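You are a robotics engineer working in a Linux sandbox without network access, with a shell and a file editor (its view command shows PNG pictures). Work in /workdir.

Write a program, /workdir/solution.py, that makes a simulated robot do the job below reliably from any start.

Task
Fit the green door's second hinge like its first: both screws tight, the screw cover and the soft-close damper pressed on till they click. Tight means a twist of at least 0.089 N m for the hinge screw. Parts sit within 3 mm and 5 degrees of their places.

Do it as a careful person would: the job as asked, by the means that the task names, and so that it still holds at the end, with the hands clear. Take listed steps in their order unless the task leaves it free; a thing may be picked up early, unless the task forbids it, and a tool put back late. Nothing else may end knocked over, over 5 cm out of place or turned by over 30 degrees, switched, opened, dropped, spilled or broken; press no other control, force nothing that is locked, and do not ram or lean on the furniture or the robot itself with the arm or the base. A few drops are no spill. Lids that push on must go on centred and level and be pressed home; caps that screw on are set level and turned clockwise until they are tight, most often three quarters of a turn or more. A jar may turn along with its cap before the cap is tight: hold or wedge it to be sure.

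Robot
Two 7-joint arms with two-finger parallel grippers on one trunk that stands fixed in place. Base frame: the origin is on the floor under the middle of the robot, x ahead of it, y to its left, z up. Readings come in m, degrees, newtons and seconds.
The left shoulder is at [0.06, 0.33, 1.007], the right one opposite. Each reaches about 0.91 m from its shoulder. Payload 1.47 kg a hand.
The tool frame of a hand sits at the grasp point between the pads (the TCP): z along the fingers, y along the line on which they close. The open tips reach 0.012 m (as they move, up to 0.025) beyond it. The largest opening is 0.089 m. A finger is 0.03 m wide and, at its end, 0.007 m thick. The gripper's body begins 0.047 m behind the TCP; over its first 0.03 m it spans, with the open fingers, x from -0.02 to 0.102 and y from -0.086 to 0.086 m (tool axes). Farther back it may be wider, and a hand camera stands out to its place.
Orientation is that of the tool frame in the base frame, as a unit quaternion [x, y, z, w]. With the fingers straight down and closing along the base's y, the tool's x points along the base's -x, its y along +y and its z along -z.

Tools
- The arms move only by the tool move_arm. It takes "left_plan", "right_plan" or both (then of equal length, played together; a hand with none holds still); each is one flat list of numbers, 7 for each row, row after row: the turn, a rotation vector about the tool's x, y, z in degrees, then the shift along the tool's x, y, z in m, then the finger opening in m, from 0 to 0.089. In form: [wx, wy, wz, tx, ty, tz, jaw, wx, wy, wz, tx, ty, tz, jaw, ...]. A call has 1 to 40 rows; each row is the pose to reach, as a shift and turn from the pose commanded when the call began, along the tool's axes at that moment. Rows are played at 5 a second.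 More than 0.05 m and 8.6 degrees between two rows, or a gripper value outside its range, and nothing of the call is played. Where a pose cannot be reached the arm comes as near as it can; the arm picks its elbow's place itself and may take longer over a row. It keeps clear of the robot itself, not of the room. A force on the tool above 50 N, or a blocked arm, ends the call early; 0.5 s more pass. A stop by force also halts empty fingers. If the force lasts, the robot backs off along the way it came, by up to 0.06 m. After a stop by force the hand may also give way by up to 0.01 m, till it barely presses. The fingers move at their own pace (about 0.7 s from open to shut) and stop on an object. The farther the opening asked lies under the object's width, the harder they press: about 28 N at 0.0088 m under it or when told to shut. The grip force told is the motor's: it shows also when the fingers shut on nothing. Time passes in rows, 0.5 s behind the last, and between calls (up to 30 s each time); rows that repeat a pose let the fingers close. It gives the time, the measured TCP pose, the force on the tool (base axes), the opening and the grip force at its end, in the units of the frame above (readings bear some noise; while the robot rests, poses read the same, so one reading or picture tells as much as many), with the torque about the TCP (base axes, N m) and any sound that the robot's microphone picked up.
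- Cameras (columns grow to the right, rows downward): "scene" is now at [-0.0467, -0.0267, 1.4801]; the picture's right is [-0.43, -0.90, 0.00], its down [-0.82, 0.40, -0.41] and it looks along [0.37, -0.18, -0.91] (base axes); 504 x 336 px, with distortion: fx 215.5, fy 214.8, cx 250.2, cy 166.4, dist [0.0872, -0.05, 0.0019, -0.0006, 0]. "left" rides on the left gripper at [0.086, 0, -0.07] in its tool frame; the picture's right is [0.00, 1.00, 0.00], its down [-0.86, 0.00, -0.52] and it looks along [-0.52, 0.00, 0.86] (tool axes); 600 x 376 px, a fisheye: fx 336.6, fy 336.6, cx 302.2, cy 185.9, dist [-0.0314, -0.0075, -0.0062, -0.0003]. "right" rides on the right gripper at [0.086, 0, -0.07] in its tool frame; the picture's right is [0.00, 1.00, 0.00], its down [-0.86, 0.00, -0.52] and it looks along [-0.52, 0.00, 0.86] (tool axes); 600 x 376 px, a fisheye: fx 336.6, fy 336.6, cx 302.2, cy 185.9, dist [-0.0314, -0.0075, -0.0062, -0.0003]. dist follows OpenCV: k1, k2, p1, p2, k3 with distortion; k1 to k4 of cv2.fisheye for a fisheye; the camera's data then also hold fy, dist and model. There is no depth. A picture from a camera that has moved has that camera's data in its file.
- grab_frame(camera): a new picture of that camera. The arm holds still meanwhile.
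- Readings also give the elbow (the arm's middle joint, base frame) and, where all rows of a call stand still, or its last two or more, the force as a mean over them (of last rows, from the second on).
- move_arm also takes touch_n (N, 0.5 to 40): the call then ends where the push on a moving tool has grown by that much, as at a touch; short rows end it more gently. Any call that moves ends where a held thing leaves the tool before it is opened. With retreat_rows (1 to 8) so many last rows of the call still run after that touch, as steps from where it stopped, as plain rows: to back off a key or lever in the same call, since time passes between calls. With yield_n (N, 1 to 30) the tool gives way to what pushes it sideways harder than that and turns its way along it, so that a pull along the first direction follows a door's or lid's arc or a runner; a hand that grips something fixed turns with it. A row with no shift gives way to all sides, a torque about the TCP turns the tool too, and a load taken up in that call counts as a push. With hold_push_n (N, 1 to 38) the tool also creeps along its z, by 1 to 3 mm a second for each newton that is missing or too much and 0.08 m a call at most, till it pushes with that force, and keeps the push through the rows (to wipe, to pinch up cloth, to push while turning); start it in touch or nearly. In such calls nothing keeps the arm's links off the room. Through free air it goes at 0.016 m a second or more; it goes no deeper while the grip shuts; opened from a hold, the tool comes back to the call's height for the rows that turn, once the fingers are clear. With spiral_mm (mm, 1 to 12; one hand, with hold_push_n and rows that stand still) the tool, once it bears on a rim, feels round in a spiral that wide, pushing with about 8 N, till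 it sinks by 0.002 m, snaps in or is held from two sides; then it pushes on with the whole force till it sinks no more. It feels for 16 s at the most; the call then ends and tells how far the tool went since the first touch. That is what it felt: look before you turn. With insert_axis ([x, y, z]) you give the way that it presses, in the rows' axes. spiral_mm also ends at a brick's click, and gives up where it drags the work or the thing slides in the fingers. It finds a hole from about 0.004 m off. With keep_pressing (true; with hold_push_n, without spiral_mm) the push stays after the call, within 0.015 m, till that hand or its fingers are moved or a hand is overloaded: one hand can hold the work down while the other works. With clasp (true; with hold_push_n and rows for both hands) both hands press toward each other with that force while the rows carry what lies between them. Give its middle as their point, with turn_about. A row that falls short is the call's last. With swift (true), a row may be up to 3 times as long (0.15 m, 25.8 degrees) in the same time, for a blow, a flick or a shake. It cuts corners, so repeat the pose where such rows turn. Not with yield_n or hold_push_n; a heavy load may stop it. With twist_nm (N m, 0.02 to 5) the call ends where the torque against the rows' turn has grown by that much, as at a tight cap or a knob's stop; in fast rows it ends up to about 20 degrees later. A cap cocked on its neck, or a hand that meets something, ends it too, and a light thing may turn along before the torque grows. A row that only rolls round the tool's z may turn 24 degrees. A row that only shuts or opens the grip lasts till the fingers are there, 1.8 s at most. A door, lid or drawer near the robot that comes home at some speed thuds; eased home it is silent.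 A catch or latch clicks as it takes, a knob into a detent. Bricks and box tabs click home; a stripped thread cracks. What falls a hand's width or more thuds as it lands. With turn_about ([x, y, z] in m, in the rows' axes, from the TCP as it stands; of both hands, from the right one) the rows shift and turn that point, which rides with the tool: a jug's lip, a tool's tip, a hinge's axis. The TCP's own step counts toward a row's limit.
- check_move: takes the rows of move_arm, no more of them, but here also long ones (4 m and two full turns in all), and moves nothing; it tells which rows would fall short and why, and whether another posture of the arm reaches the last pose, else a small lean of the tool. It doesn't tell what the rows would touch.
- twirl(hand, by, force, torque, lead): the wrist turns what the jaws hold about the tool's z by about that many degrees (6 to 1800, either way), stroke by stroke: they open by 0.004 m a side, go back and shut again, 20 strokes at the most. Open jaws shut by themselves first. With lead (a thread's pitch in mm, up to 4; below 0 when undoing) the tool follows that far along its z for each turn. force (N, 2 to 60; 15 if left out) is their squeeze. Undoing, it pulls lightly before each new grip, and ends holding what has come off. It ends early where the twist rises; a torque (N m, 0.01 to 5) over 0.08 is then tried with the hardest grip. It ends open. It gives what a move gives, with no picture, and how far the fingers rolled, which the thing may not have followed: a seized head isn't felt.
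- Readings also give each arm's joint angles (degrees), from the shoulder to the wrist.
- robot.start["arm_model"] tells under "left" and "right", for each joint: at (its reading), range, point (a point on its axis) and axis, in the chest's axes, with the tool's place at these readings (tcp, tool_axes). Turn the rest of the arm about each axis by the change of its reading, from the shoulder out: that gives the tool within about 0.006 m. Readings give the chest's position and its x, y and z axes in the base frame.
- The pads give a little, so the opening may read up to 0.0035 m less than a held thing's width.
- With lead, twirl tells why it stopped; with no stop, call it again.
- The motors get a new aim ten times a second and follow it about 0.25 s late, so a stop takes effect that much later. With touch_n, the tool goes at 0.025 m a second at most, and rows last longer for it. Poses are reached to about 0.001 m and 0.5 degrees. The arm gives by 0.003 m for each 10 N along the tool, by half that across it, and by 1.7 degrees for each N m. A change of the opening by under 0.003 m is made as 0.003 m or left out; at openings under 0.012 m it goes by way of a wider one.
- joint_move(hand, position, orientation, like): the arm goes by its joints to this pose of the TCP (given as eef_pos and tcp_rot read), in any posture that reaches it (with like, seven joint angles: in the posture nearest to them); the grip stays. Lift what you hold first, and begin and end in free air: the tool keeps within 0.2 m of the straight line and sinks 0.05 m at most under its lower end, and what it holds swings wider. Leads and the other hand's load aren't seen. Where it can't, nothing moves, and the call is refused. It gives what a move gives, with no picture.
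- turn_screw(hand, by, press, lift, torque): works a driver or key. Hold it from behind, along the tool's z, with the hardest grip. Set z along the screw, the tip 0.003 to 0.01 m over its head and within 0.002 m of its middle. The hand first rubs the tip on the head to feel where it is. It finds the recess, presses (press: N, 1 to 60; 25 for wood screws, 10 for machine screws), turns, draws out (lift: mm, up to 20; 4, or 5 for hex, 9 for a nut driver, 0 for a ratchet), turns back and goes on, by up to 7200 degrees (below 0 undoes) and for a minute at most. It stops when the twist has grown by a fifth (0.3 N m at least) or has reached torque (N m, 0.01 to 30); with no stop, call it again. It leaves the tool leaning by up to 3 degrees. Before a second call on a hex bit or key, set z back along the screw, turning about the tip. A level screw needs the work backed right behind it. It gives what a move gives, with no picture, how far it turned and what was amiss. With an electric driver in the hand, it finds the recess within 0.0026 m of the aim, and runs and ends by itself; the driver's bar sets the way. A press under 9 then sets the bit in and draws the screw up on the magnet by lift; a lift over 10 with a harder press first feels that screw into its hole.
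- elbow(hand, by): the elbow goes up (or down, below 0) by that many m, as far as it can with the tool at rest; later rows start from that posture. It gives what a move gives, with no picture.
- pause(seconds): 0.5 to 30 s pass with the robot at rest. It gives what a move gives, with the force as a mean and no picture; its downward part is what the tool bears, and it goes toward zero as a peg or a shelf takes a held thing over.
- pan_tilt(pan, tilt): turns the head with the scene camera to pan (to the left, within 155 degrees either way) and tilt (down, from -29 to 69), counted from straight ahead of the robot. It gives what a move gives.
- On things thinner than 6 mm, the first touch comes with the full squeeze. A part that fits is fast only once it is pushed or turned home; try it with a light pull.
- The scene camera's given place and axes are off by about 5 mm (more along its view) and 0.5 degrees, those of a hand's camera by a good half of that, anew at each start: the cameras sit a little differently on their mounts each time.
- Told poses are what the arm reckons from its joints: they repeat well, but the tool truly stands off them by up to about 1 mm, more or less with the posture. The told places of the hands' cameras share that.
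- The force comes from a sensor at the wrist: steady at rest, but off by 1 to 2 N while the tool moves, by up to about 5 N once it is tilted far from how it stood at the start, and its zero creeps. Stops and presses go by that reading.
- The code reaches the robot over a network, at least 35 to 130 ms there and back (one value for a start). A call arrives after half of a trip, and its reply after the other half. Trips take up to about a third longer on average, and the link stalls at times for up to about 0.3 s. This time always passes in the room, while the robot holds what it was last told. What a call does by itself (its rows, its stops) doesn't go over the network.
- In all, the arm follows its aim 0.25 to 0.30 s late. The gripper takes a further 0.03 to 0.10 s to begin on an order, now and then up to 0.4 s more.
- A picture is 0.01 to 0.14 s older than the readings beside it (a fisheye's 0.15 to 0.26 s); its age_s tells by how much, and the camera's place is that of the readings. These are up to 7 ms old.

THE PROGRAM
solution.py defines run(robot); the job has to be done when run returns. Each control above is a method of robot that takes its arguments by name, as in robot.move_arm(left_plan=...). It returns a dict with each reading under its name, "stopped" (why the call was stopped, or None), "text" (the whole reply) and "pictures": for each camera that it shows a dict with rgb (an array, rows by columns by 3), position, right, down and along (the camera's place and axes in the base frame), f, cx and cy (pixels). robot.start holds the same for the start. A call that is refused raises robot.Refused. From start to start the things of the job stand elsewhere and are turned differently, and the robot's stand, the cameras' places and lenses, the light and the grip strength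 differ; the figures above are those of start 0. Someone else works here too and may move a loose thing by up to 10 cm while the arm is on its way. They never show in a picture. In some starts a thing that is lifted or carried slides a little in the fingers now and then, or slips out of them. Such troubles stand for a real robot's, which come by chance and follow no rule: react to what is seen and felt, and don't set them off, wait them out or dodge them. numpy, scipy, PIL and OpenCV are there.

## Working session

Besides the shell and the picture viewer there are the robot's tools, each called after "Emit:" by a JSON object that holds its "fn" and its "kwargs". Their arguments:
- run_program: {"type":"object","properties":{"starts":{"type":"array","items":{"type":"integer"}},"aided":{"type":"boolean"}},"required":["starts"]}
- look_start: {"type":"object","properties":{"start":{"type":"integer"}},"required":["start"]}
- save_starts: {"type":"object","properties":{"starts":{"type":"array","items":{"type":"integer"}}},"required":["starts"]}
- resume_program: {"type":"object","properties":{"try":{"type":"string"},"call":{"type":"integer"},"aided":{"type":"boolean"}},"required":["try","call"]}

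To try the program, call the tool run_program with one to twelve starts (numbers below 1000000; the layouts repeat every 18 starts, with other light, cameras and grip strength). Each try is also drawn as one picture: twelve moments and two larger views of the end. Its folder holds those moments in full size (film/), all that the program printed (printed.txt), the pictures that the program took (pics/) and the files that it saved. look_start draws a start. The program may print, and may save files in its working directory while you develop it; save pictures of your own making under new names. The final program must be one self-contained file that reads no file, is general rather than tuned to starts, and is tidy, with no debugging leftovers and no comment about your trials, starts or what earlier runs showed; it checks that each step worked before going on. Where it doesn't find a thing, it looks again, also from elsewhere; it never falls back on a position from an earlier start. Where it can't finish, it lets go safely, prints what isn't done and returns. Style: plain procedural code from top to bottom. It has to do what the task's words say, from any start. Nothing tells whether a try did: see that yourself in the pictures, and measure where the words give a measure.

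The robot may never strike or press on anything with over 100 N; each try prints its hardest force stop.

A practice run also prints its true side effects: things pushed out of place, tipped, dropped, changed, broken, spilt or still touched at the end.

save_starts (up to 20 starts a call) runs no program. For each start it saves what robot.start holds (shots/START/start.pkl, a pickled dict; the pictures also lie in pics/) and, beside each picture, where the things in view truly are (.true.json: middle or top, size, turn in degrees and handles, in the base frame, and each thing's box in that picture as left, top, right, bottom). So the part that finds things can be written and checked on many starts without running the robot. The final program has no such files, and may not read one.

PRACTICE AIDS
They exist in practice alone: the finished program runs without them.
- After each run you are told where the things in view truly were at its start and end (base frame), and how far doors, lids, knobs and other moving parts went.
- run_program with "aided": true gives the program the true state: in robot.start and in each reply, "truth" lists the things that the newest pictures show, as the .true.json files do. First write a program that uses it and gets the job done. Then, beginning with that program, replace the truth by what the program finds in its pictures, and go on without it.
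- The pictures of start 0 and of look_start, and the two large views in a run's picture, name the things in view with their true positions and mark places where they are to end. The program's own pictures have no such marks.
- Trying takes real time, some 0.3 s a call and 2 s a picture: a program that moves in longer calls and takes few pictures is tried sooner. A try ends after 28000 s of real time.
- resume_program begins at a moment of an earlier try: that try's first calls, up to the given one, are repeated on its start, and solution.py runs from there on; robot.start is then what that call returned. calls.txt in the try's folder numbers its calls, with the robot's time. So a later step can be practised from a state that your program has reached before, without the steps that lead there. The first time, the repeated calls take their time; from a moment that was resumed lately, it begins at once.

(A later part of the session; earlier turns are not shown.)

```bash
cd /workdir && ls -R src dev | head -80 && for f in src/*.py; do echo "=== $f"; cat $f; done
```

```text
dev:
ba1.py
ba2.py
base.py
build.sh
crop.py
d1.py
d2.py
d3.py
dots.pkl
ex1.py
ex2.py
geo.py
kin.py
lib.py
lm.py
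m1.py
m2.py
m3.py
m4.py
mont.py
x003_cam.npy
x003_tool.npy
x004.npy

src:
00_head.py
10_geom.py
20_fit.py
25_models.py
40_motion.py
=== src/00_head.py
"""Fits the door's second cup hinge: hinge into its bore, two screws, screw cover, soft-close damper."""
import cv2
import numpy as np
from numpy.linalg import inv
from scipy import ndimage
from scipy.spatial.transform import Rotation

MM = 0.001
FLIP = np.diag([1.0, -1.0, -1.0, 1.0])
OPEN = 0.089
SHOULDER = {"left": np.array([0.06, 0.33, 1.007]), "right": np.array([0.06, -0.33, 1.007])}
STATE = {}

=== src/10_geom.py
# ---------------------------------------------------------------- geometry

def frame(position=(0, 0, 0), rotation=np.eye(3)):
    pose = np.eye(4)
    pose[:3, :3], pose[:3, 3] = rotation, position
    return pose


def shift(x=0.0, y=0.0, z=0.0):
    return frame((x, y, z))


def turn(axis, degrees):
    return frame(rotation=Rotation.from_euler(axis, degrees, degrees=True).as_matrix())


def nudge(six):
    """The pose made of a shift (m) and a rotation vector (rad)."""
    return frame(six[:3], Rotation.from_rotvec(six[3:]).as_matrix())


def apply(pose, points):
    return np.asarray(points, float) @ pose[:3, :3].T + pose[:3, 3]


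def unit(v):
    return v / (np.linalg.norm(v, axis=-1, keepdims=True) + 1e-12)


def wrap(degrees):
    return (degrees + 180.0) % 360.0 - 180.0


def heading(vector):
    return float(np.degrees(np.arctan2(vector[1], vector[0])))


def angle_of(pose):
    return float(np.degrees(Rotation.from_matrix(pose[:3, :3]).magnitude()))


def tilt_of(pose):
    return float(np.degrees(np.arccos(np.clip(abs(pose[2, 2]), 0, 1))))


def upright(position, facing):
    """A tool pose with the fingers straight down and the camera's side toward the heading `facing`."""
    return shift(*position) @ turn("z", facing) @ FLIP


def tip_reach(jaw):
    """How far the finger tips stand beyond the TCP at this opening."""
    return float(np.interp(jaw, [0.0, 0.02, 0.04, 0.06, 0.075, 0.089], [0.0251, 0.0253, 0.0241, 0.0209, 0.0171, 0.012]))


def lens_pose(view):
    return view["tool"] @ STATE["mount"][view["hand"]]


def to_pixels(view, local):
    """Pixels of points given in the camera's own axes."""
    across = np.hypot(local[..., 0], local[..., 1]) + 1e-9
    angle = np.minimum(np.arctan2(across, local[..., 2]), 1.25)
    k, a2 = view["dist"], angle * angle
    scale = angle * (1 + a2 * (k[0] + a2 * (k[1] + a2 * (k[2] + a2 * k[3])))) / across
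    return np.stack([view["cx"] + view["f"] * scale * local[..., 0], view["cy"] + view["fy"] * scale * local[..., 1]], -1)


def project(view, points):
    return to_pixels(view, apply(inv(lens_pose(view)), points))


def sight_lines(view, pixels):
    pixels = np.asarray(pixels, float)
    a, b = (pixels[..., 0] - view["cx"]) / view["f"], (pixels[..., 1] - view["cy"]) / view["fy"]
    bent, k = np.hypot(a, b) + 1e-9, view["dist"]
    angle = bent
    for _ in range(10):
        a2 = angle * angle
        angle = bent / (1 + a2 * (k[0] + a2 * (k[1] + a2 * (k[2] + a2 * k[3]))))
    local = np.stack([np.sin(angle) * a / bent, np.sin(angle) * b / bent, np.cos(angle)], -1)
    return local @ lens_pose(view)[:3, :3].T


def on_level(view, pixels, height):
    """Where the sight lines of these pixels meet a level plane."""
    eye, lines = lens_pose(view)[:3, 3], sight_lines(view, pixels)
    return eye + lines * ((height - eye[2]) / lines[..., 2])[..., None]


def sample(image, pixels):
    flat = np.ascontiguousarray(pixels.reshape(-1, 2), np.float32)
    padded = np.concatenate([flat, np.zeros((-len(flat) % 512, 2), np.float32)]).reshape(-1, 512, 2)
    values = cv2.remap(image, padded, None, cv2.INTER_LINEAR, borderMode=cv2.BORDER_REPLICATE)
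    return values.reshape((-1,) + image.shape[2:])[:len(flat)].reshape(pixels.shape[:-1] + image.shape[2:])


def inside_picture(view, pixels, margin=3):
    rows, columns = view["rgb"].shape[:2]
    u, v = pixels[..., 0], pixels[..., 1]
    return (u > margin) & (u < columns - 1 - margin) & (v > margin) & (v < rows - 1 - margin)


def hidden_by(boxes, points, eye):
    """Which of the points lie behind one of the boxes (low corner, high corner), seen from the eye."""
    hidden = np.zeros(len(points), bool)
    step = 1.0 / np.where(np.abs(eye - points) < 1e-9, 1e-9, eye - points)
    for low, high in boxes:
        a, b = (low - points) * step, (high - points) * step
        enter, leave = np.minimum(a, b).max(1), np.maximum(a, b).min(1)
        hidden |= (enter < leave) & (leave > 0) & (enter < 1)
    return hidden


def finger_boxes(jaw, grown=0.0):
    """The fingers and their links as boxes in the tool frame."""
    tip, inner, boxes = tip_reach(jaw), jaw / 2, []
    for half, near, far, back, front in ((0.016, 0.0, 0.007, -0.047, 0.0), (0.012, 0.0, 0.0125, -0.047, -0.012),
                                         (0.019, 0.003, 0.022, -0.056, -0.031), (0.019, 0.0, 0.045, -0.09, -0.048)):
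        for side in (1, -1):
            ys = sorted((side * (inner + near), side * (inner + far)))
            boxes.append([np.array([-half, ys[0], tip + back]) - grown, np.array([half, ys[1], tip + front]) + grown])
    return np.array(boxes)


def behind_fingers(view, points, grown=0.0008):
    return hidden_by(finger_boxes(view["jaw"], grown), apply(inv(view["tool"]), points), STATE["mount"][view["hand"]][:3, 3])

=== src/20_fit.py
# ---------------------------------------------------------------- edge models and their fit to pictures

def line(start, end, weight=1.0, spacing=1.5):
    """Samples along a straight edge given in mm: rows of point, direction and weight."""
    start, end = np.array(start, float), np.array(end, float)
    count = max(2, int(round(np.linalg.norm(end - start) / spacing)))
    points = start + (end - start) * ((np.arange(count) + 0.5) / count)[:, None]
    return np.c_[points * MM, np.tile(unit(end - start), (count, 1)), np.full(count, weight)]


def arc(centre, radius, first=0, last=360, weight=1.0, axis=2, spacing=1.5):
    count = max(10, int(round(np.radians(last - first) * radius / spacing)))
    a = np.radians(first + (last - first) * (np.arange(count) + 0.5) / count)
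    ring = np.roll(np.c_[np.cos(a), np.sin(a), 0 * a], axis + 1, axis=1)
    along = np.roll(np.c_[-np.sin(a), np.cos(a), 0 * a], axis + 1, axis=1)
    return np.c_[(np.array(centre, float) + radius * ring) * MM, along, np.full(count, weight)]


def rectangle(x0, x1, y0, y1, z, weight=1.0, trim=0.8):
    return np.vstack([line((x0 + trim, y, z), (x1 - trim, y, z), weight) for y in (y0, y1)]
                     + [line((x, y0 + trim, z), (x, y1 - trim, z), weight) for x in (x0, x1)])


def box_edges(x0, x1, y0, y1, z0, z1, weight=1.0, lower=0.5):
    posts = [line((x, y, z0 + 0.8), (x, y, z1 - 0.8), weight * lower) for x in (x0, x1) for y in (y0, y1)]
    return np.vstack([rectangle(x0, x1, y0, y1, z1, weight), rectangle(x0, x1, y0, y1, z0, weight * lower)] + posts)


def model(edges, solids=(), rods=()):
    """Edges, the boxes that can hide them (x0, x1, y0, y1, z0, z1) and round rods (start, end, radius), all in mm."""
    boxes = np.array(solids, float).reshape(-1, 3, 2).transpose(0, 2, 1) * MM
    return {"edges": np.vstack(edges), "boxes": boxes, "rods": rods}


def visible_edges(shape, pose, view):
    """The edge samples of a model that this view shows, with the outlines of its rods."""
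    eye = apply(inv(pose), lens_pose(view)[:3, 3])
    parts = [shape["edges"]]
    for start, end, radius in shape["rods"]:
        start, end = np.array(start, float), np.array(end, float)
        aside = unit(np.cross(end - start, eye / MM - (start + end) / 2)) * radius
        parts += [line(start + side * aside, end + side * aside, spacing=1.0) for side in (1, -1)]
    edges = np.vstack(parts)
    shrunk = shape["boxes"] + np.array([0.0003, -0.0003])[:, None]
    points = apply(pose, edges[:, :3])
    shown = ~hidden_by(shrunk, edges[:, :3], eye) & inside_picture(view, project(view, points))
    shown &= np.abs((unit(eye - edges[:, :3]) * edges[:, 3:6]).sum(1)) < 0.94
    if not shape.get("is_hand"):
        shown &= ~behind_fingers(view, points)
    return edges[shown]


def edge_normals(view, in_lens, edges):
    pixels = to_pixels(view, apply(in_lens, edges[:, :3]))
    along = unit(to_pixels(view, apply(in_lens, edges[:, :3] + 0.0005 * edges[:, 3:6])) - pixels)
    return pixels, along, np.c_[-along[:, 1], along[:, 0]]


def nearest_edges(view, pixels, along, normals, reach):
    """For each sample: how far across (px) the best picture edge lies, and how clear it is (0 to 1)."""
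    steps = np.arange(-reach - 1.5, reach + 1.51, 0.5)
    spots = pixels[:, None] + steps[None, :, None] * normals[:, None]
    profile = sum(sample(view["tone"], spots + s * along[:, None]) for s in (-1.2, 0.0, 1.2)) / 3
    slope = np.linalg.norm(profile[:, 2:] - profile[:, :-2], axis=2)
    middle, steps = slope[:, 1:-1], steps[2:-2]
    level = np.linalg.norm(profile[:, 2:-2], axis=2) + 25.0
    clear = 1 - np.exp(-np.maximum(middle - view["noise"], 0) / level / 0.05)
    peaks = (middle >= slope[:, :-2]) & (middle > slope[:, 2:])
    best = (peaks * (clear + 0.1 * middle / level) * np.exp(-0.5 * (steps / (0.8 * reach)) ** 2)).argmax(1)
    row = np.arange(len(best))
    before, top, after = slope[row, best], slope[row, best + 1], slope[row, best + 2]
    fine = np.clip(0.25 * (before - after) / np.minimum(before - 2 * top + after, -1e-6), -0.25, 0.25)
    return steps[best] + fine, (clear * peaks)[row, best]


def fit_pose(shape, views, pose, freedom, reaches=(6, 4, 3, 2, 1.5, 1.5)):
    """Pulls a model onto the pictures' edges. `freedom` is how far each of its six motions may plausibly go
    (mm and degrees, model axes). Returns the pose and the share of its edges that the pictures confirm."""
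    spread = np.maximum(np.array(freedom, float), 1e-4) * np.repeat([MM, np.pi / 180], 3)
    first, share = pose, 0.0
    for reach in reaches:
        slopes, gaps, clears, weights = [], [], [], []
        for view in views:
            edges = visible_edges(shape, pose, view)
            if len(edges) < 4:
                continue
            in_lens = inv(lens_pose(view)) @ pose
            pixels, along, normals = edge_normals(view, in_lens, edges)
            gap, clear = nearest_edges(view, pixels, along, normals, reach)
            moved = [to_pixels(view, apply(in_lens @ step, edges[:, :3])) - pixels for step in SMALL_STEPS]
            slopes.append(np.stack([(m * normals).sum(1) for m in moved], 1) / 1e-5)
            gaps.append(gap), clears.append(clear), weights.append(edges[:, 6])
        if not slopes:
            return pose, 0.0
        slopes, gaps, clears, weights = (np.concatenate(x) for x in (slopes, gaps, clears, weights))
        gone = inv(first) @ pose
        gone = np.r_[gone[:3, 3], Rotation.from_matrix(gone[:3, :3]).as_rotvec()]
        step = np.zeros(6)
        for _ in range(5):
            trust = 0.5 * weights * clears / (1 + ((gaps - slopes @ step) / (0.35 * reach)) ** 2) ** 1.5
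            step = np.linalg.solve(slopes.T @ (slopes * trust[:, None]) + np.diag(spread ** -2),
                                   slopes.T @ (trust * gaps) - gone * spread ** -2)
        pose = pose @ nudge(step)
        share = float((weights * clears * np.exp(-0.5 * ((gaps - slopes @ step) / 0.7) ** 2)).sum() / weights.sum())
    return pose, share


def make_view(picture, hand, tool, jaw):
    view = {key: picture[key] for key in ("rgb", "f", "fy", "cx", "cy", "dist")}
    tone = cv2.GaussianBlur(picture["rgb"].astype(np.float32), (0, 0), 0.6)
    grain = np.linalg.norm(tone[:, 1:] - tone[:, :-1], axis=2)
    view.update(hand=hand, tool=tool, jaw=jaw, tone=tone, noise=1.2 * float(np.median(grain)))
    return view

=== src/25_models.py
SMALL_STEPS = [nudge(1e-5 * np.eye(6)[k]) for k in range(6)]
NOMINAL_MOUNT = shift(0.086, 0.0, -0.07) @ turn("y", -31.15) @ turn("z", 90)
=== src/40_motion.py
# ---------------------------------------------------------------- moving the arms

def note(reply):
    STATE["reading"] = reply
    return reply


def tool_pose(hand):
    reading = STATE["reading"]
    return frame(reading[hand + "_eef_pos"], Rotation.from_quat(reading[hand + "_tcp_rot"]).as_matrix())


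def opening(hand):
    return float(STATE["reading"][hand + "_gripper_width"])


def facing_of(pose):
    """The heading that the camera's side has once the tool's lean is taken out."""
    lean = Rotation.align_vectors([[0, 0, -1.0]], [pose[:3, 2]])[0]
    return heading(lean.apply(pose[:3, 0]))


def twist_of(hand, pose):
    """About what the last joint has to give for this pose: 0 with the camera facing away from the shoulder."""
    wrist = apply(pose, [0, 0, -0.22])
    return wrap(heading(wrist - SHOULDER[hand]) - facing_of(pose))


def swing(hand, start, end):
    """The turn about the vertical from one pose to the other that keeps the last joint off its end stops."""
    bearings = [heading(apply(pose, [0, 0, -0.22]) - SHOULDER[hand]) for pose in (start, end)]
    return wrap(bearings[1] - bearings[0]) - (twist_of(hand, end) - twist_of(hand, start))


def between(hand, start, end, stride=0.04, degrees=8.0):
    """Evenly spaced poses from start (left out) to end."""
    spin = swing(hand, start, end)
    if abs(wrap(spin)) < 30 and np.linalg.norm(end[:3, 3] - start[:3, 3]) < 0.05 and abs(spin) > 320:
        spin = wrap(spin)
    lean = Rotation.from_matrix((inv(turn("z", spin) @ start) @ end)[:3, :3]).as_rotvec()
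    way = end[:3, 3] - start[:3, 3]
    count = int(np.ceil(max(1, np.linalg.norm(way) / stride, (abs(spin) + np.degrees(np.linalg.norm(lean))) / degrees)))
    return [frame(start[:3, 3] + t * way, (turn("z", t * spin) @ start @ nudge(np.r_[0, 0, 0, t * lean]))[:3, :3])
            for t in np.arange(1, count + 1) / count]


def rows_for(hand, poses, jaw):
    start, rows = inv(tool_pose(hand)), []
    for pose in poses:
        step = start @ pose
        rows += [*Rotation.from_matrix(step[:3, :3]).as_rotvec(degrees=True), *step[:3, 3], jaw]
    return [float(value) for value in rows]


def play(robot, hand, poses, jaw=None, **options):
    """Sends the hand through these poses. Returns the last reply."""
    if jaw is not None:
        STATE["jaw"][hand] = float(np.clip(jaw, 0.0, OPEN))
    for first in range(0, len(poses), 38):
        plan = {hand + "_plan": rows_for(hand, poses[first:first + 38], STATE["jaw"][hand])}
        if note(robot.move_arm(**plan, **options))["stopped"]:
            break
    return STATE["reading"]


def miss(hand, goal):
    error = inv(goal) @ tool_pose(hand)
    return np.linalg.norm(error[:3, 3]), angle_of(error)


def move(robot, hand, *stops, jaw=None, stride=0.04, rest=1, **options):
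    """Moves in straight legs through the stops. Tells whether the hand got there."""
    poses = [tool_pose(hand)]
    for stop in stops:
        poses += between(hand, poses[-1], stop, stride)
    reply = play(robot, hand, poses[1:] + poses[-1:] * rest, jaw, **options)
    distance, angle = miss(hand, stops[-1])
    return not reply["stopped"] and distance < 0.004 and angle < 2.0


def settle(robot, hand, goal, within=0.00025):
    """Takes out what is left of the position error after a move in free air."""
    for _ in range(4):
        distance, angle = miss(hand, goal)
        if distance < within and angle < 0.3:
            break
        move(robot, hand, goal)


def set_jaw(robot, hand, jaw):
    play(robot, hand, [tool_pose(hand)] * 2, jaw)
    return opening(hand)


def look(robot, hand):
    return make_view(robot.grab_frame(camera=hand)["pictures"][hand], hand, tool_pose(hand), opening(hand))


def take_posture(robot, hand, pose):
    """Goes by the joints, high above the bench, into the plain elbow-up posture."""
    sign = 1 if hand == "right" else -1
    like = [sign * heading(pose[:3, 3] - SHOULDER[hand]), -20, 0, 120, 0, 75, sign * twist_of(hand, pose)]
    note(robot.joint_move(hand=hand, position=pose[:3, 3].tolist(), like=[float(v) for v in like],
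                          orientation=Rotation.from_matrix(pose[:3, :3]).as_quat().tolist()))
```

```bash
cd /workdir && cat dev/lib.py dev/build.sh dev/ex2.py dev/d1.py dev/d2.py dev/d3.py dev/kin.py
```

```text
import glob,pickle,sys
exec(''.join(open(f).read() for f in sorted(glob.glob('/workdir/src/*.py'))))
from scipy.optimize import least_squares
import geo
from geo import sheet
np.set_printoptions(precision=4,suppress=True,linewidth=200)
STATE['mount']={'left':NOMINAL_MOUNT,'right':NOMINAL_MOUNT}
def old_mount(x): return frame(geo.MOUNT_P+x[:3],geo.MOUNT_R@Rotation.from_rotvec(x[3:6]).as_matrix())
def old_views(run,x,name):
    L=pickle.load(open(f'/workdir/runs/{run}/log.pkl','rb')); STATE['mount'][name]=old_mount(x)
    return [make_view(l['cam'],name,frame(l['p'],l['R']),l['jaw']) for l in L]
def overlay(shape,pose,view,size=360,pad=12,title='',gamma=.7):
    e=visible_edges(shape,pose,view); uv=project(view,apply(pose,e[:,:3] if len(e)>3 else shape['edges'][:,:3]))
    c=(uv.min(0)+uv.max(0))/2; w=min(600,(uv.max(0)-uv.min(0)).max()+2*pad); k=size/w
    M=np.array([[k,0,size/2-c[0]*k],[0,k,size/2-c[1]*k]]); t=cv2.warpAffine((255*(view['rgb'][:,:,::-1]/255.)**gamma).astype(np.uint8),M,(size,size),flags=cv2.INTER_CUBIC)
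    if len(e)>3:
        for u,v in uv@M[:,:2].T+M[:,2]: cv2.circle(t,(int(u*16),int(v*16)),14,(0,0,255),-1,cv2.LINE_AA,4)
    cv2.putText(t,title,(2,12),0,.42,(0,255,255),1); return t
def fit_dims(make,d0,groups,iters=(5,3,2,2,1.5,1.5),sig=1.5,free=(5,5,5,5,5,5)):
    """groups: list of [views,pose]; d0: dict of dims"""
    keys=list(d0); d=np.array([d0[k] for k in keys],float); D0=d.copy(); n=len(d)
    for reach in iters:
        sh=make(**dict(zip(keys,d))); J=[];G=[];W=[]
        for gi,(views,pose) in enumerate(groups):
            for v in views:
                eye=apply(inv(pose),lens_pose(v)[:3,3])
                def alle(s):
                    parts=[s['edges']]
                    for a,b,r in s['rods']:
                        a,b=np.array(a,float),np.array(b,float); q=unit(np.cross(b-a,eye/MM-(a+b)/2))*r
                        parts+=[line(a+sd*q,b+sd*q,spacing=1.0) for sd in(1,-1)]
                    return np.vstack(parts)
                A=alle(sh); e=visible_edges(sh,pose,v)
                if len(e)<4: continue
                idx=np.array([np.argmin(np.abs(A[:,:6]-r[:6]).sum(1)) for r in e])
                il=inv(lens_pose(v))@pose; px,al,nr=edge_normals(v,il,e); g,c=nearest_edges(v,px,al,nr,reach)
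                j=np.zeros((len(e),n+6*len(groups)))
                for k in range(n):
                    for h in(1e-4,-1e-4):
                        dd=d.copy(); dd[k]+=h; B=alle(make(**dict(zip(keys,dd))))
                        if len(B)==len(A): j[:,k]=((to_pixels(v,apply(il,B[idx,:3]))-px)*nr).sum(1)/h; break
                for k in range(6): j[:,n+6*gi+k]=((to_pixels(v,apply(il@SMALL_STEPS[k],e[:,:3]))-px)*nr).sum(1)/1e-5
                J.append(j);G.append(g);W.append(c*e[:,6])
        J=np.vstack(J);G=np.concatenate(G);W=np.concatenate(W); s=np.zeros(J.shape[1])
        pr=np.r_[np.full(n,sig**-2.),np.tile((np.maximum(free,1e-4)*np.repeat([MM,np.pi/180],3))**-2,len(groups))]
        for _ in range(6):
            t=W/(1+((G-J@s)/(.35*reach))**2)**1.5; s=np.linalg.solve(J.T@(J*t[:,None])+np.diag(pr),J.T@(t*G)-np.r_[(d-D0)*sig**-2,np.zeros(6*len(groups))])
        d+=s[:n]
        for gi,g in enumerate(groups): g[1]=g[1]@nudge(s[n+6*gi:n+6*gi+6])
    print({k:round(float(x),2) for k,x in zip(keys,d)},'med',np.median(np.abs(G-J@s)[W>.3]))
    return make(**dict(zip(keys,d)))
def show(p): return np.r_[p[:3,3]*1000,Rotation.from_matrix(p[:3,:3]).as_euler('ZYX',degrees=True)].round(2)
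def load(run):
    f=glob.glob(f'/workdir/runs/{int(run):03d}_*/log.pkl')[0]
    L=pickle.load(open(f,'rb')); V=[]
    for l in L:
        v=make_view(l['pic'],l['hand'],l['tool'],l['jaw']); v.update({k:l[k] for k in l if k not in('pic',)}); V.append(v)
    return V
def thumb(v,sc=.6,title=''):
    t=cv2.resize(v['rgb'][:,:,::-1],None,fx=sc,fy=sc,interpolation=cv2.INTER_AREA if sc<1 else cv2.INTER_CUBIC); cv2.putText(t,title,(2,12),0,.42,(0,255,255),1); return t
#!/bin/bash
cd /workdir; cat src/*.py "$@" > solution.py; python3 -m py_compile solution.py
import pickle
def run(robot):
    note(robot.start); STATE.update(jaw={'left':OPEN,'right':OPEN},mount={'left':NOMINAL_MOUNT,'right':NOMINAL_MOUNT}); LOG=[]
    def shot(h):
        r=robot.grab_frame(camera=h); LOG.append(dict(pic=r['pictures'][h],hand=h,tool=tool_pose(h),jaw=opening(h),truth=r.get('truth'),q=STATE['reading'][h+'_joint angles']))
    park={'left':upright((.25,.52,1.1),45),'right':upright((.25,-.52,1.1),-45)}
    for h in('left','right'):
        p=tool_pose(h); p[2,3]=1.11; move(robot,h,p); take_posture(robot,h,park[h])
    for h,views in(('right',[((.40,-.26,1.04),0),((.40,-.06,1.04),90),((.34,-.18,1.04),155),((.30,-.18,.92),155),((.30,.04,.92),180)]),('left',[((.40,.16,1.04),0),((.40,.0,1.04),-90),((.30,-.12,.92),180),((.30,.14,.92),-165)])):
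        for p,f in views:
            ok=move(robot,h,upright(p,f),rest=2); shot(h)
            if not ok: print('short',h,p,f,miss(h,upright(p,f)),STATE['reading'][h+'_joint angles'])
        p=tool_pose(h); p[2,3]=1.05; move(robot,h,p,park[h])
    pickle.dump(LOG,open('log.pkl','wb'))
from lib import *
A=old_views('003_start0',np.load('x003_tool.npy'),'a'); B=old_views('004_start14',np.load('x004.npy'),'b')
def hinge(a0,a1,aw,az0,az1,w0,w1,ww,sx,f0,f1,fw,fz,hr,cr,l0,l1,lw,lz,p0,p1,pw):
    t=2.0
    return model([box_edges(a0,a1,-aw,aw,az0,az1),rectangle(w0,w1,-ww,ww,az1),arc((sx,0,az1),3.0,weight=.3),
      line((f1,-fw+1,t),(f1,-5,t)),line((f1,5,t),(f1,fw-1,t))]+[e for s in(1,-1) for e in(line((f0+.8,s*fw,t),(f1-.8,s*fw,t)),line((f0,s*19.5,t),(f0,s*(fw-.8),t)),arc((9.5,s*22.5,t),hr),
      line((a1+.5,s*lw,lz),(l1-1,s*lw,lz),.5),line((p0,s*pw,t),(p1-.5,s*pw,t),.5))]+[arc((0,0,t),cr,90,270),line((l1,-lw+1,lz),(l1,lw-1,lz),.5),line((p1,-pw,t),(p1,pw,t),.5)],
      [(a0,a1,-aw,aw,az0,az1),(l0,l1,-lw,lw,3.5,lz),(f0,f1,-fw,fw,0,t)])
d0=dict(a0=-71.5,a1=-21.3,aw=8,az0=8.5,az1=20.5,w0=-50,w1=-38,ww=3.2,sx=-61.5,f0=1.5,f1=17.5,fw=31,fz=2,hr=3,cr=18.7,l0=-26,l1=-5,lw=5.7,lz=11,p0=-14,p1=-.5,pw=8)
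P=shift(.302,0,.752)@turn('z',156)@turn('x',19)@shift(0,.0267,-.0045)@turn('z',90)
idx=[0,1,2,3,4,6,10,11,13,14]
P,s=fit_pose(hinge(**d0),[B[i] for i in idx],P,(3,3,3,3,3,3));print(s)
g=[[[B[i] for i in idx],P]]
sh=fit_dims(hinge,d0,g); print(show(g[0][1]))
sheet([overlay(sh,g[0][1],B[i],400,title=str(i)) for i in idx[1:9]],4)
from lib import *
A=old_views('003_start0',np.load('x003_tool.npy'),'a'); B=old_views('004_start14',np.load('x004.npy'),'b')
T=[]
def damper(hl,hw,top,mid,sl,sw,pl,pr,pz,sk):
    return model([box_edges(-hl,hl,-hw,hw,mid,top)[:-0 or None]]+[line((-sl+.8,s*sw,0),(sl-.8,s*sw,0),.5) for s in(1,-1)]+[line((a*sl,s*w,.8),(a*sl,s*w,mid-1.5),.5) for s in(1,-1) for a in(1,-1) for w in (sw,sk)]+[arc((pl,0,pz),pr,axis=0,weight=.5)],
       [(-hl,hl,-hw,hw,mid,top),(-sl,sl,sk,sw,0,mid+1),(-sl,sl,-sw,-sk,0,mid+1),(hl-1,pl,-pr*.75,pr*.75,pz-pr*.75,pz+pr*.75)],[((hl+1,0,pz),(pl-1,0,pz),pr)])
d0=dict(hl=15.5,hw=10.5,top=22,mid=11,sl=14,sw=10.6,pl=29,pr=4.3,pz=17,sk=8.3)
P=shift(.282,.062,.74)@turn('z',227)@shift(-.0068)
V=[A[i] for i in(17,18,19,20,21,22,24,14,15,16)]
g=[[V,fit_pose(damper(**d0),V,P,(3,3,0,0,0,3))[0]]]
sh=fit_dims(damper,d0,g,free=(5,5,0,0,0,5)); print(show(g[0][1]))
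T+=[overlay(sh,g[0][1],v,270) for v in V[:4]]
V=[A[i] for i in(9,10,11,12,13,14,15,16)]
P=shift(.4147-.04,.105,.762+.0105)
P,s=fit_pose(sh,V,P,(3,3,3,0,0,0));print('damper on hinge 1',show(P)-[414.7,105,762,0,0,0],s); T+=[overlay(sh,P,V[i],270) for i in(5,6)]
def cover(hl,hw,top): return model([box_edges(-hw,hw,-hl,hl,0,top)],[(-hw,hw,-hl,hl,0,top)])
d0=dict(hl=31,hw=8.5,top=10)
V2=[A[i] for i in(17,18,23,24,25,26,27,28,29)]
g=[[V2,fit_pose(cover(**d0),V2,shift(.274,-.059,.74)@turn('z',102),(3,3,0,0,0,3))[0]]]
sh=fit_dims(cover,d0,g,free=(5,5,0,0,0,5)); print(show(g[0][1])); T+=[overlay(sh,g[0][1],V2[i],270) for i in(2,4)]
P,s=fit_pose(sh,V,shift(.4242,.105,.764),(3,3,3,0,0,0));print('cover on hinge 1',show(P)-[414.7,105,762,0,0,0],s);T+=[overlay(sh,P,V[i],270) for i in(3,5)]
def screw(hr,hh,sr,sl):
    return model([arc((0,0,0),hr,axis=0,weight=.7,spacing=1),arc((-hh,0,0),hr*.8,axis=0,weight=.5,spacing=1),arc((sl,0,0),sr*.9,axis=0,weight=.5,spacing=1)],[(-hh,0,-hr*.75,hr*.75,-hr*.75,hr*.75),(0,sl,-sr*.75,sr*.75,-sr*.75,sr*.75)],[((.5,0,0),(sl-.3,0,0),sr),((-hh+1,0,0),(0,0,0),hr)])
d0=dict(hr=4.3,hh=3.5,sr=2.1,sl=12)
V1=[A[i] for i in(23,24,27,28,29,30,31)]; V3=[B[i] for i in (1,2,3,4,6)]
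P1=shift(.351,-.068,.7434)@turn('z',-23-35)@turn('y',12)@shift(-.0045); P3=shift(.375,.023,.7434)@turn('z',171+90+180+33)@turn('y',12)@shift(-.0045)
g=[[V1,fit_pose(screw(**d0),V1,P1,(2,2,1,0,3,10))[0]],[V3,fit_pose(screw(**d0),V3,P3,(2,2,1,0,3,10))[0]]]
sh=fit_dims(screw,d0,g,free=(2,2,1,0,3,10),iters=(3,2,2,1.5,1.5),sig=.5); print(show(g[0][1]),show(g[1][1])); T+=[overlay(sh,g[0][1],v,270,pad=6) for v in V1[:6]]+[overlay(sh,g[1][1],v,270,pad=6) for v in V3[:2]]
sheet(T,6)
from lib import *
A=old_views('003_start0',np.load('x003_tool.npy'),'a'); B=old_views('004_start14',np.load('x004.npy'),'b')
def meanview(V,hand):
    pic=dict(V[0]); pic['rgb']=np.mean([v['rgb'] for v in V],0).astype(np.float32); return make_view(pic,hand,np.eye(4),.0887)
a=meanview([A[i] for i in(1,2,5,6,7,9,10,15,18,24,29,30)],'a'); b=meanview([B[i] for i in(0,1,2,13,15,17,18)],'b')
def fingers(y1,y1b,y2,y2b,y3,y3b,y4,y4b,z5,y6,z6,r6,r7):
    E=[]
    for s in(1,-1):
        E+=[line((-10,s*y1,11),(10,s*y1b,11),spacing=.7),line((-15,s*y2,5),(-15,s*y2b,-24),spacing=1),line((16,s*y3,7),(16,s*y3b,-1),spacing=.7),line((9,s*y4,-3),(9,s*y4b,-12),spacing=.7),line((15,s*47.3,z5),(15,s*50.8,z5),spacing=.4)]
        E+=[arc((18,s*y6,z6),r6,10 if s>0 else 90,90 if s>0 else 170,axis=0,spacing=.4),arc((18,s*y6,z6),r7,axis=0,spacing=.5,weight=.5)]
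    m=model(E); m['is_hand']=True; return m
d0=dict(y1=44.8,y1b=44.8,y2=44.8,y2b=44.8,y3=51.5,y3b=51.5,y4=56.5,y4b=56.5,z5=11,y6=57,z6=-28,r6=5.5)
for k in range(1):
    for v in (a,):
        for uv,xx in [((96,337),19),((96,320),19),((130,269),9),((110,311),9)]:
            e=lens_pose(v)[:3,3]; l=sight_lines(v,np.array(uv,float)); print(uv,(e+l*(xx*MM-e[0])/l[0])*1000)
d0.update(y6=50.7,z6=-36.6,r6=5,r7=3.3)
g=[[[a,b],np.eye(4)]]
sh=fit_dims(fingers,d0,g,free=(0,0,0,0,0,0),iters=(6,5,4,3,2,2,1.5,1.5),sig=3)
for v in(a,b): v['rgb']=v['rgb'].astype(np.uint8)
sheet([overlay(sh,np.eye(4),v,900,gamma=.5)[280:620] for v in(a,b)],2)
for v,n in((a,'a'),(b,'b')):
    true=STATE['mount'][n]; STATE['mount'][n]=NOMINAL_MOUNT
    s2=dict(sh); e=sh['edges'].copy(); e[:,:3]=apply(inv(NOMINAL_MOUNT),e[:,:3]); e[:,3:6]=e[:,3:6]@NOMINAL_MOUNT[:3,:3]; s2['edges']=e
    P,s=fit_pose(s2,[v],NOMINAL_MOUNT,(4,4,4,.4,.4,.4),(14,12,8,6,4,3,2,1.5,1.5)); M=NOMINAL_MOUNT@inv(P)@NOMINAL_MOUNT
    print(s,show(inv(true)@M), [(apply(M@inv(true),q)-q)*1000 for q in([0,0,.02],[0,0,.2])])
import pickle,numpy as np
from scipy.spatial.transform import Rotation as Rot
from scipy.optimize import least_squares
st=pickle.load(open('/workdir/shots/0/start.pkl','rb'))
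def fk(h,q,full=False):
    m=st['arm_model'][h]; R=np.eye(3); t=np.zeros(3); pts=[]
    for a,p,q0,qi in zip(m['axis'],m['point'],m['at'],q):
        a=np.array(a);p=np.array(p); pts.append(R@p+t+[0,0,1.007])
        Ri=Rot.from_rotvec(a/np.linalg.norm(a)*np.radians(qi-q0)).as_matrix()
        t=t+R@(p-Ri@p); R=R@Ri
    P=R@np.array(m['tcp'])+t+[0,0,1.007]; RR=R@np.array(m['tool_axes']).T
    return (P,RR,np.array(pts)) if full else (P,RR)
def down(yaw=0.0, pitch=0.0, roll=0.0):
    return Rot.from_euler('z',yaw,degrees=True).as_matrix()@np.diag([-1.0,1.0,-1.0])@Rot.from_euler('yx',[pitch,roll],degrees=True).as_matrix()
def ik(h,p,R,q0):
    rg=np.array(st['arm_model'][h]['range'])
    def f(q):
        P,RR=fk(h,q); return np.r_[(P-p)*1000,Rot.from_matrix(R.T@RR).as_rotvec(degrees=True)*3,(q-q0)*0.002]
    s=least_squares(f,np.clip(q0,rg[:,0]+3,rg[:,1]-3),bounds=(rg[:,0]+2,rg[:,1]-2)); return s.x,np.linalg.norm(s.fun[:6])
if __name__=='__main__':
    np.set_printoptions(precision=3,suppress=True,linewidth=200)
    for p,yaw,pitch in [((.36,-.1,1.0),180,0),((.36,-.1,1.0),0,0),((.41,-.09,.8),180,0),((.41,-.09,.8),90,0),((.24,-.25,.76),180,0),((.4,.22,.76),180,0),((.41,-.09,.96),180,0),((.3,-.14,.78),180,-45),((.3,-.14,.78),180,45),((.3,-.14,.78),90,55),((.3,-.14,.78),90,-55),((.3,-.14,.78),180,55),((.3,-.14,.78),180,-55)]:
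        q,e=ik('right',np.array(p),down(yaw,pitch),np.array([40,0,0,70,0,70,0.]));print(p,yaw,pitch,q.round(0),round(e,2),fk('right',q,True)[2][[3,4]].ravel(),down(yaw,pitch)[:,2])
    q,e=ik('left',np.array([.3,.5,1.05]),down(180),np.array([-30,0,0,70,0,70,0.]));print(q,e,fk('left',q,True)[2])
```

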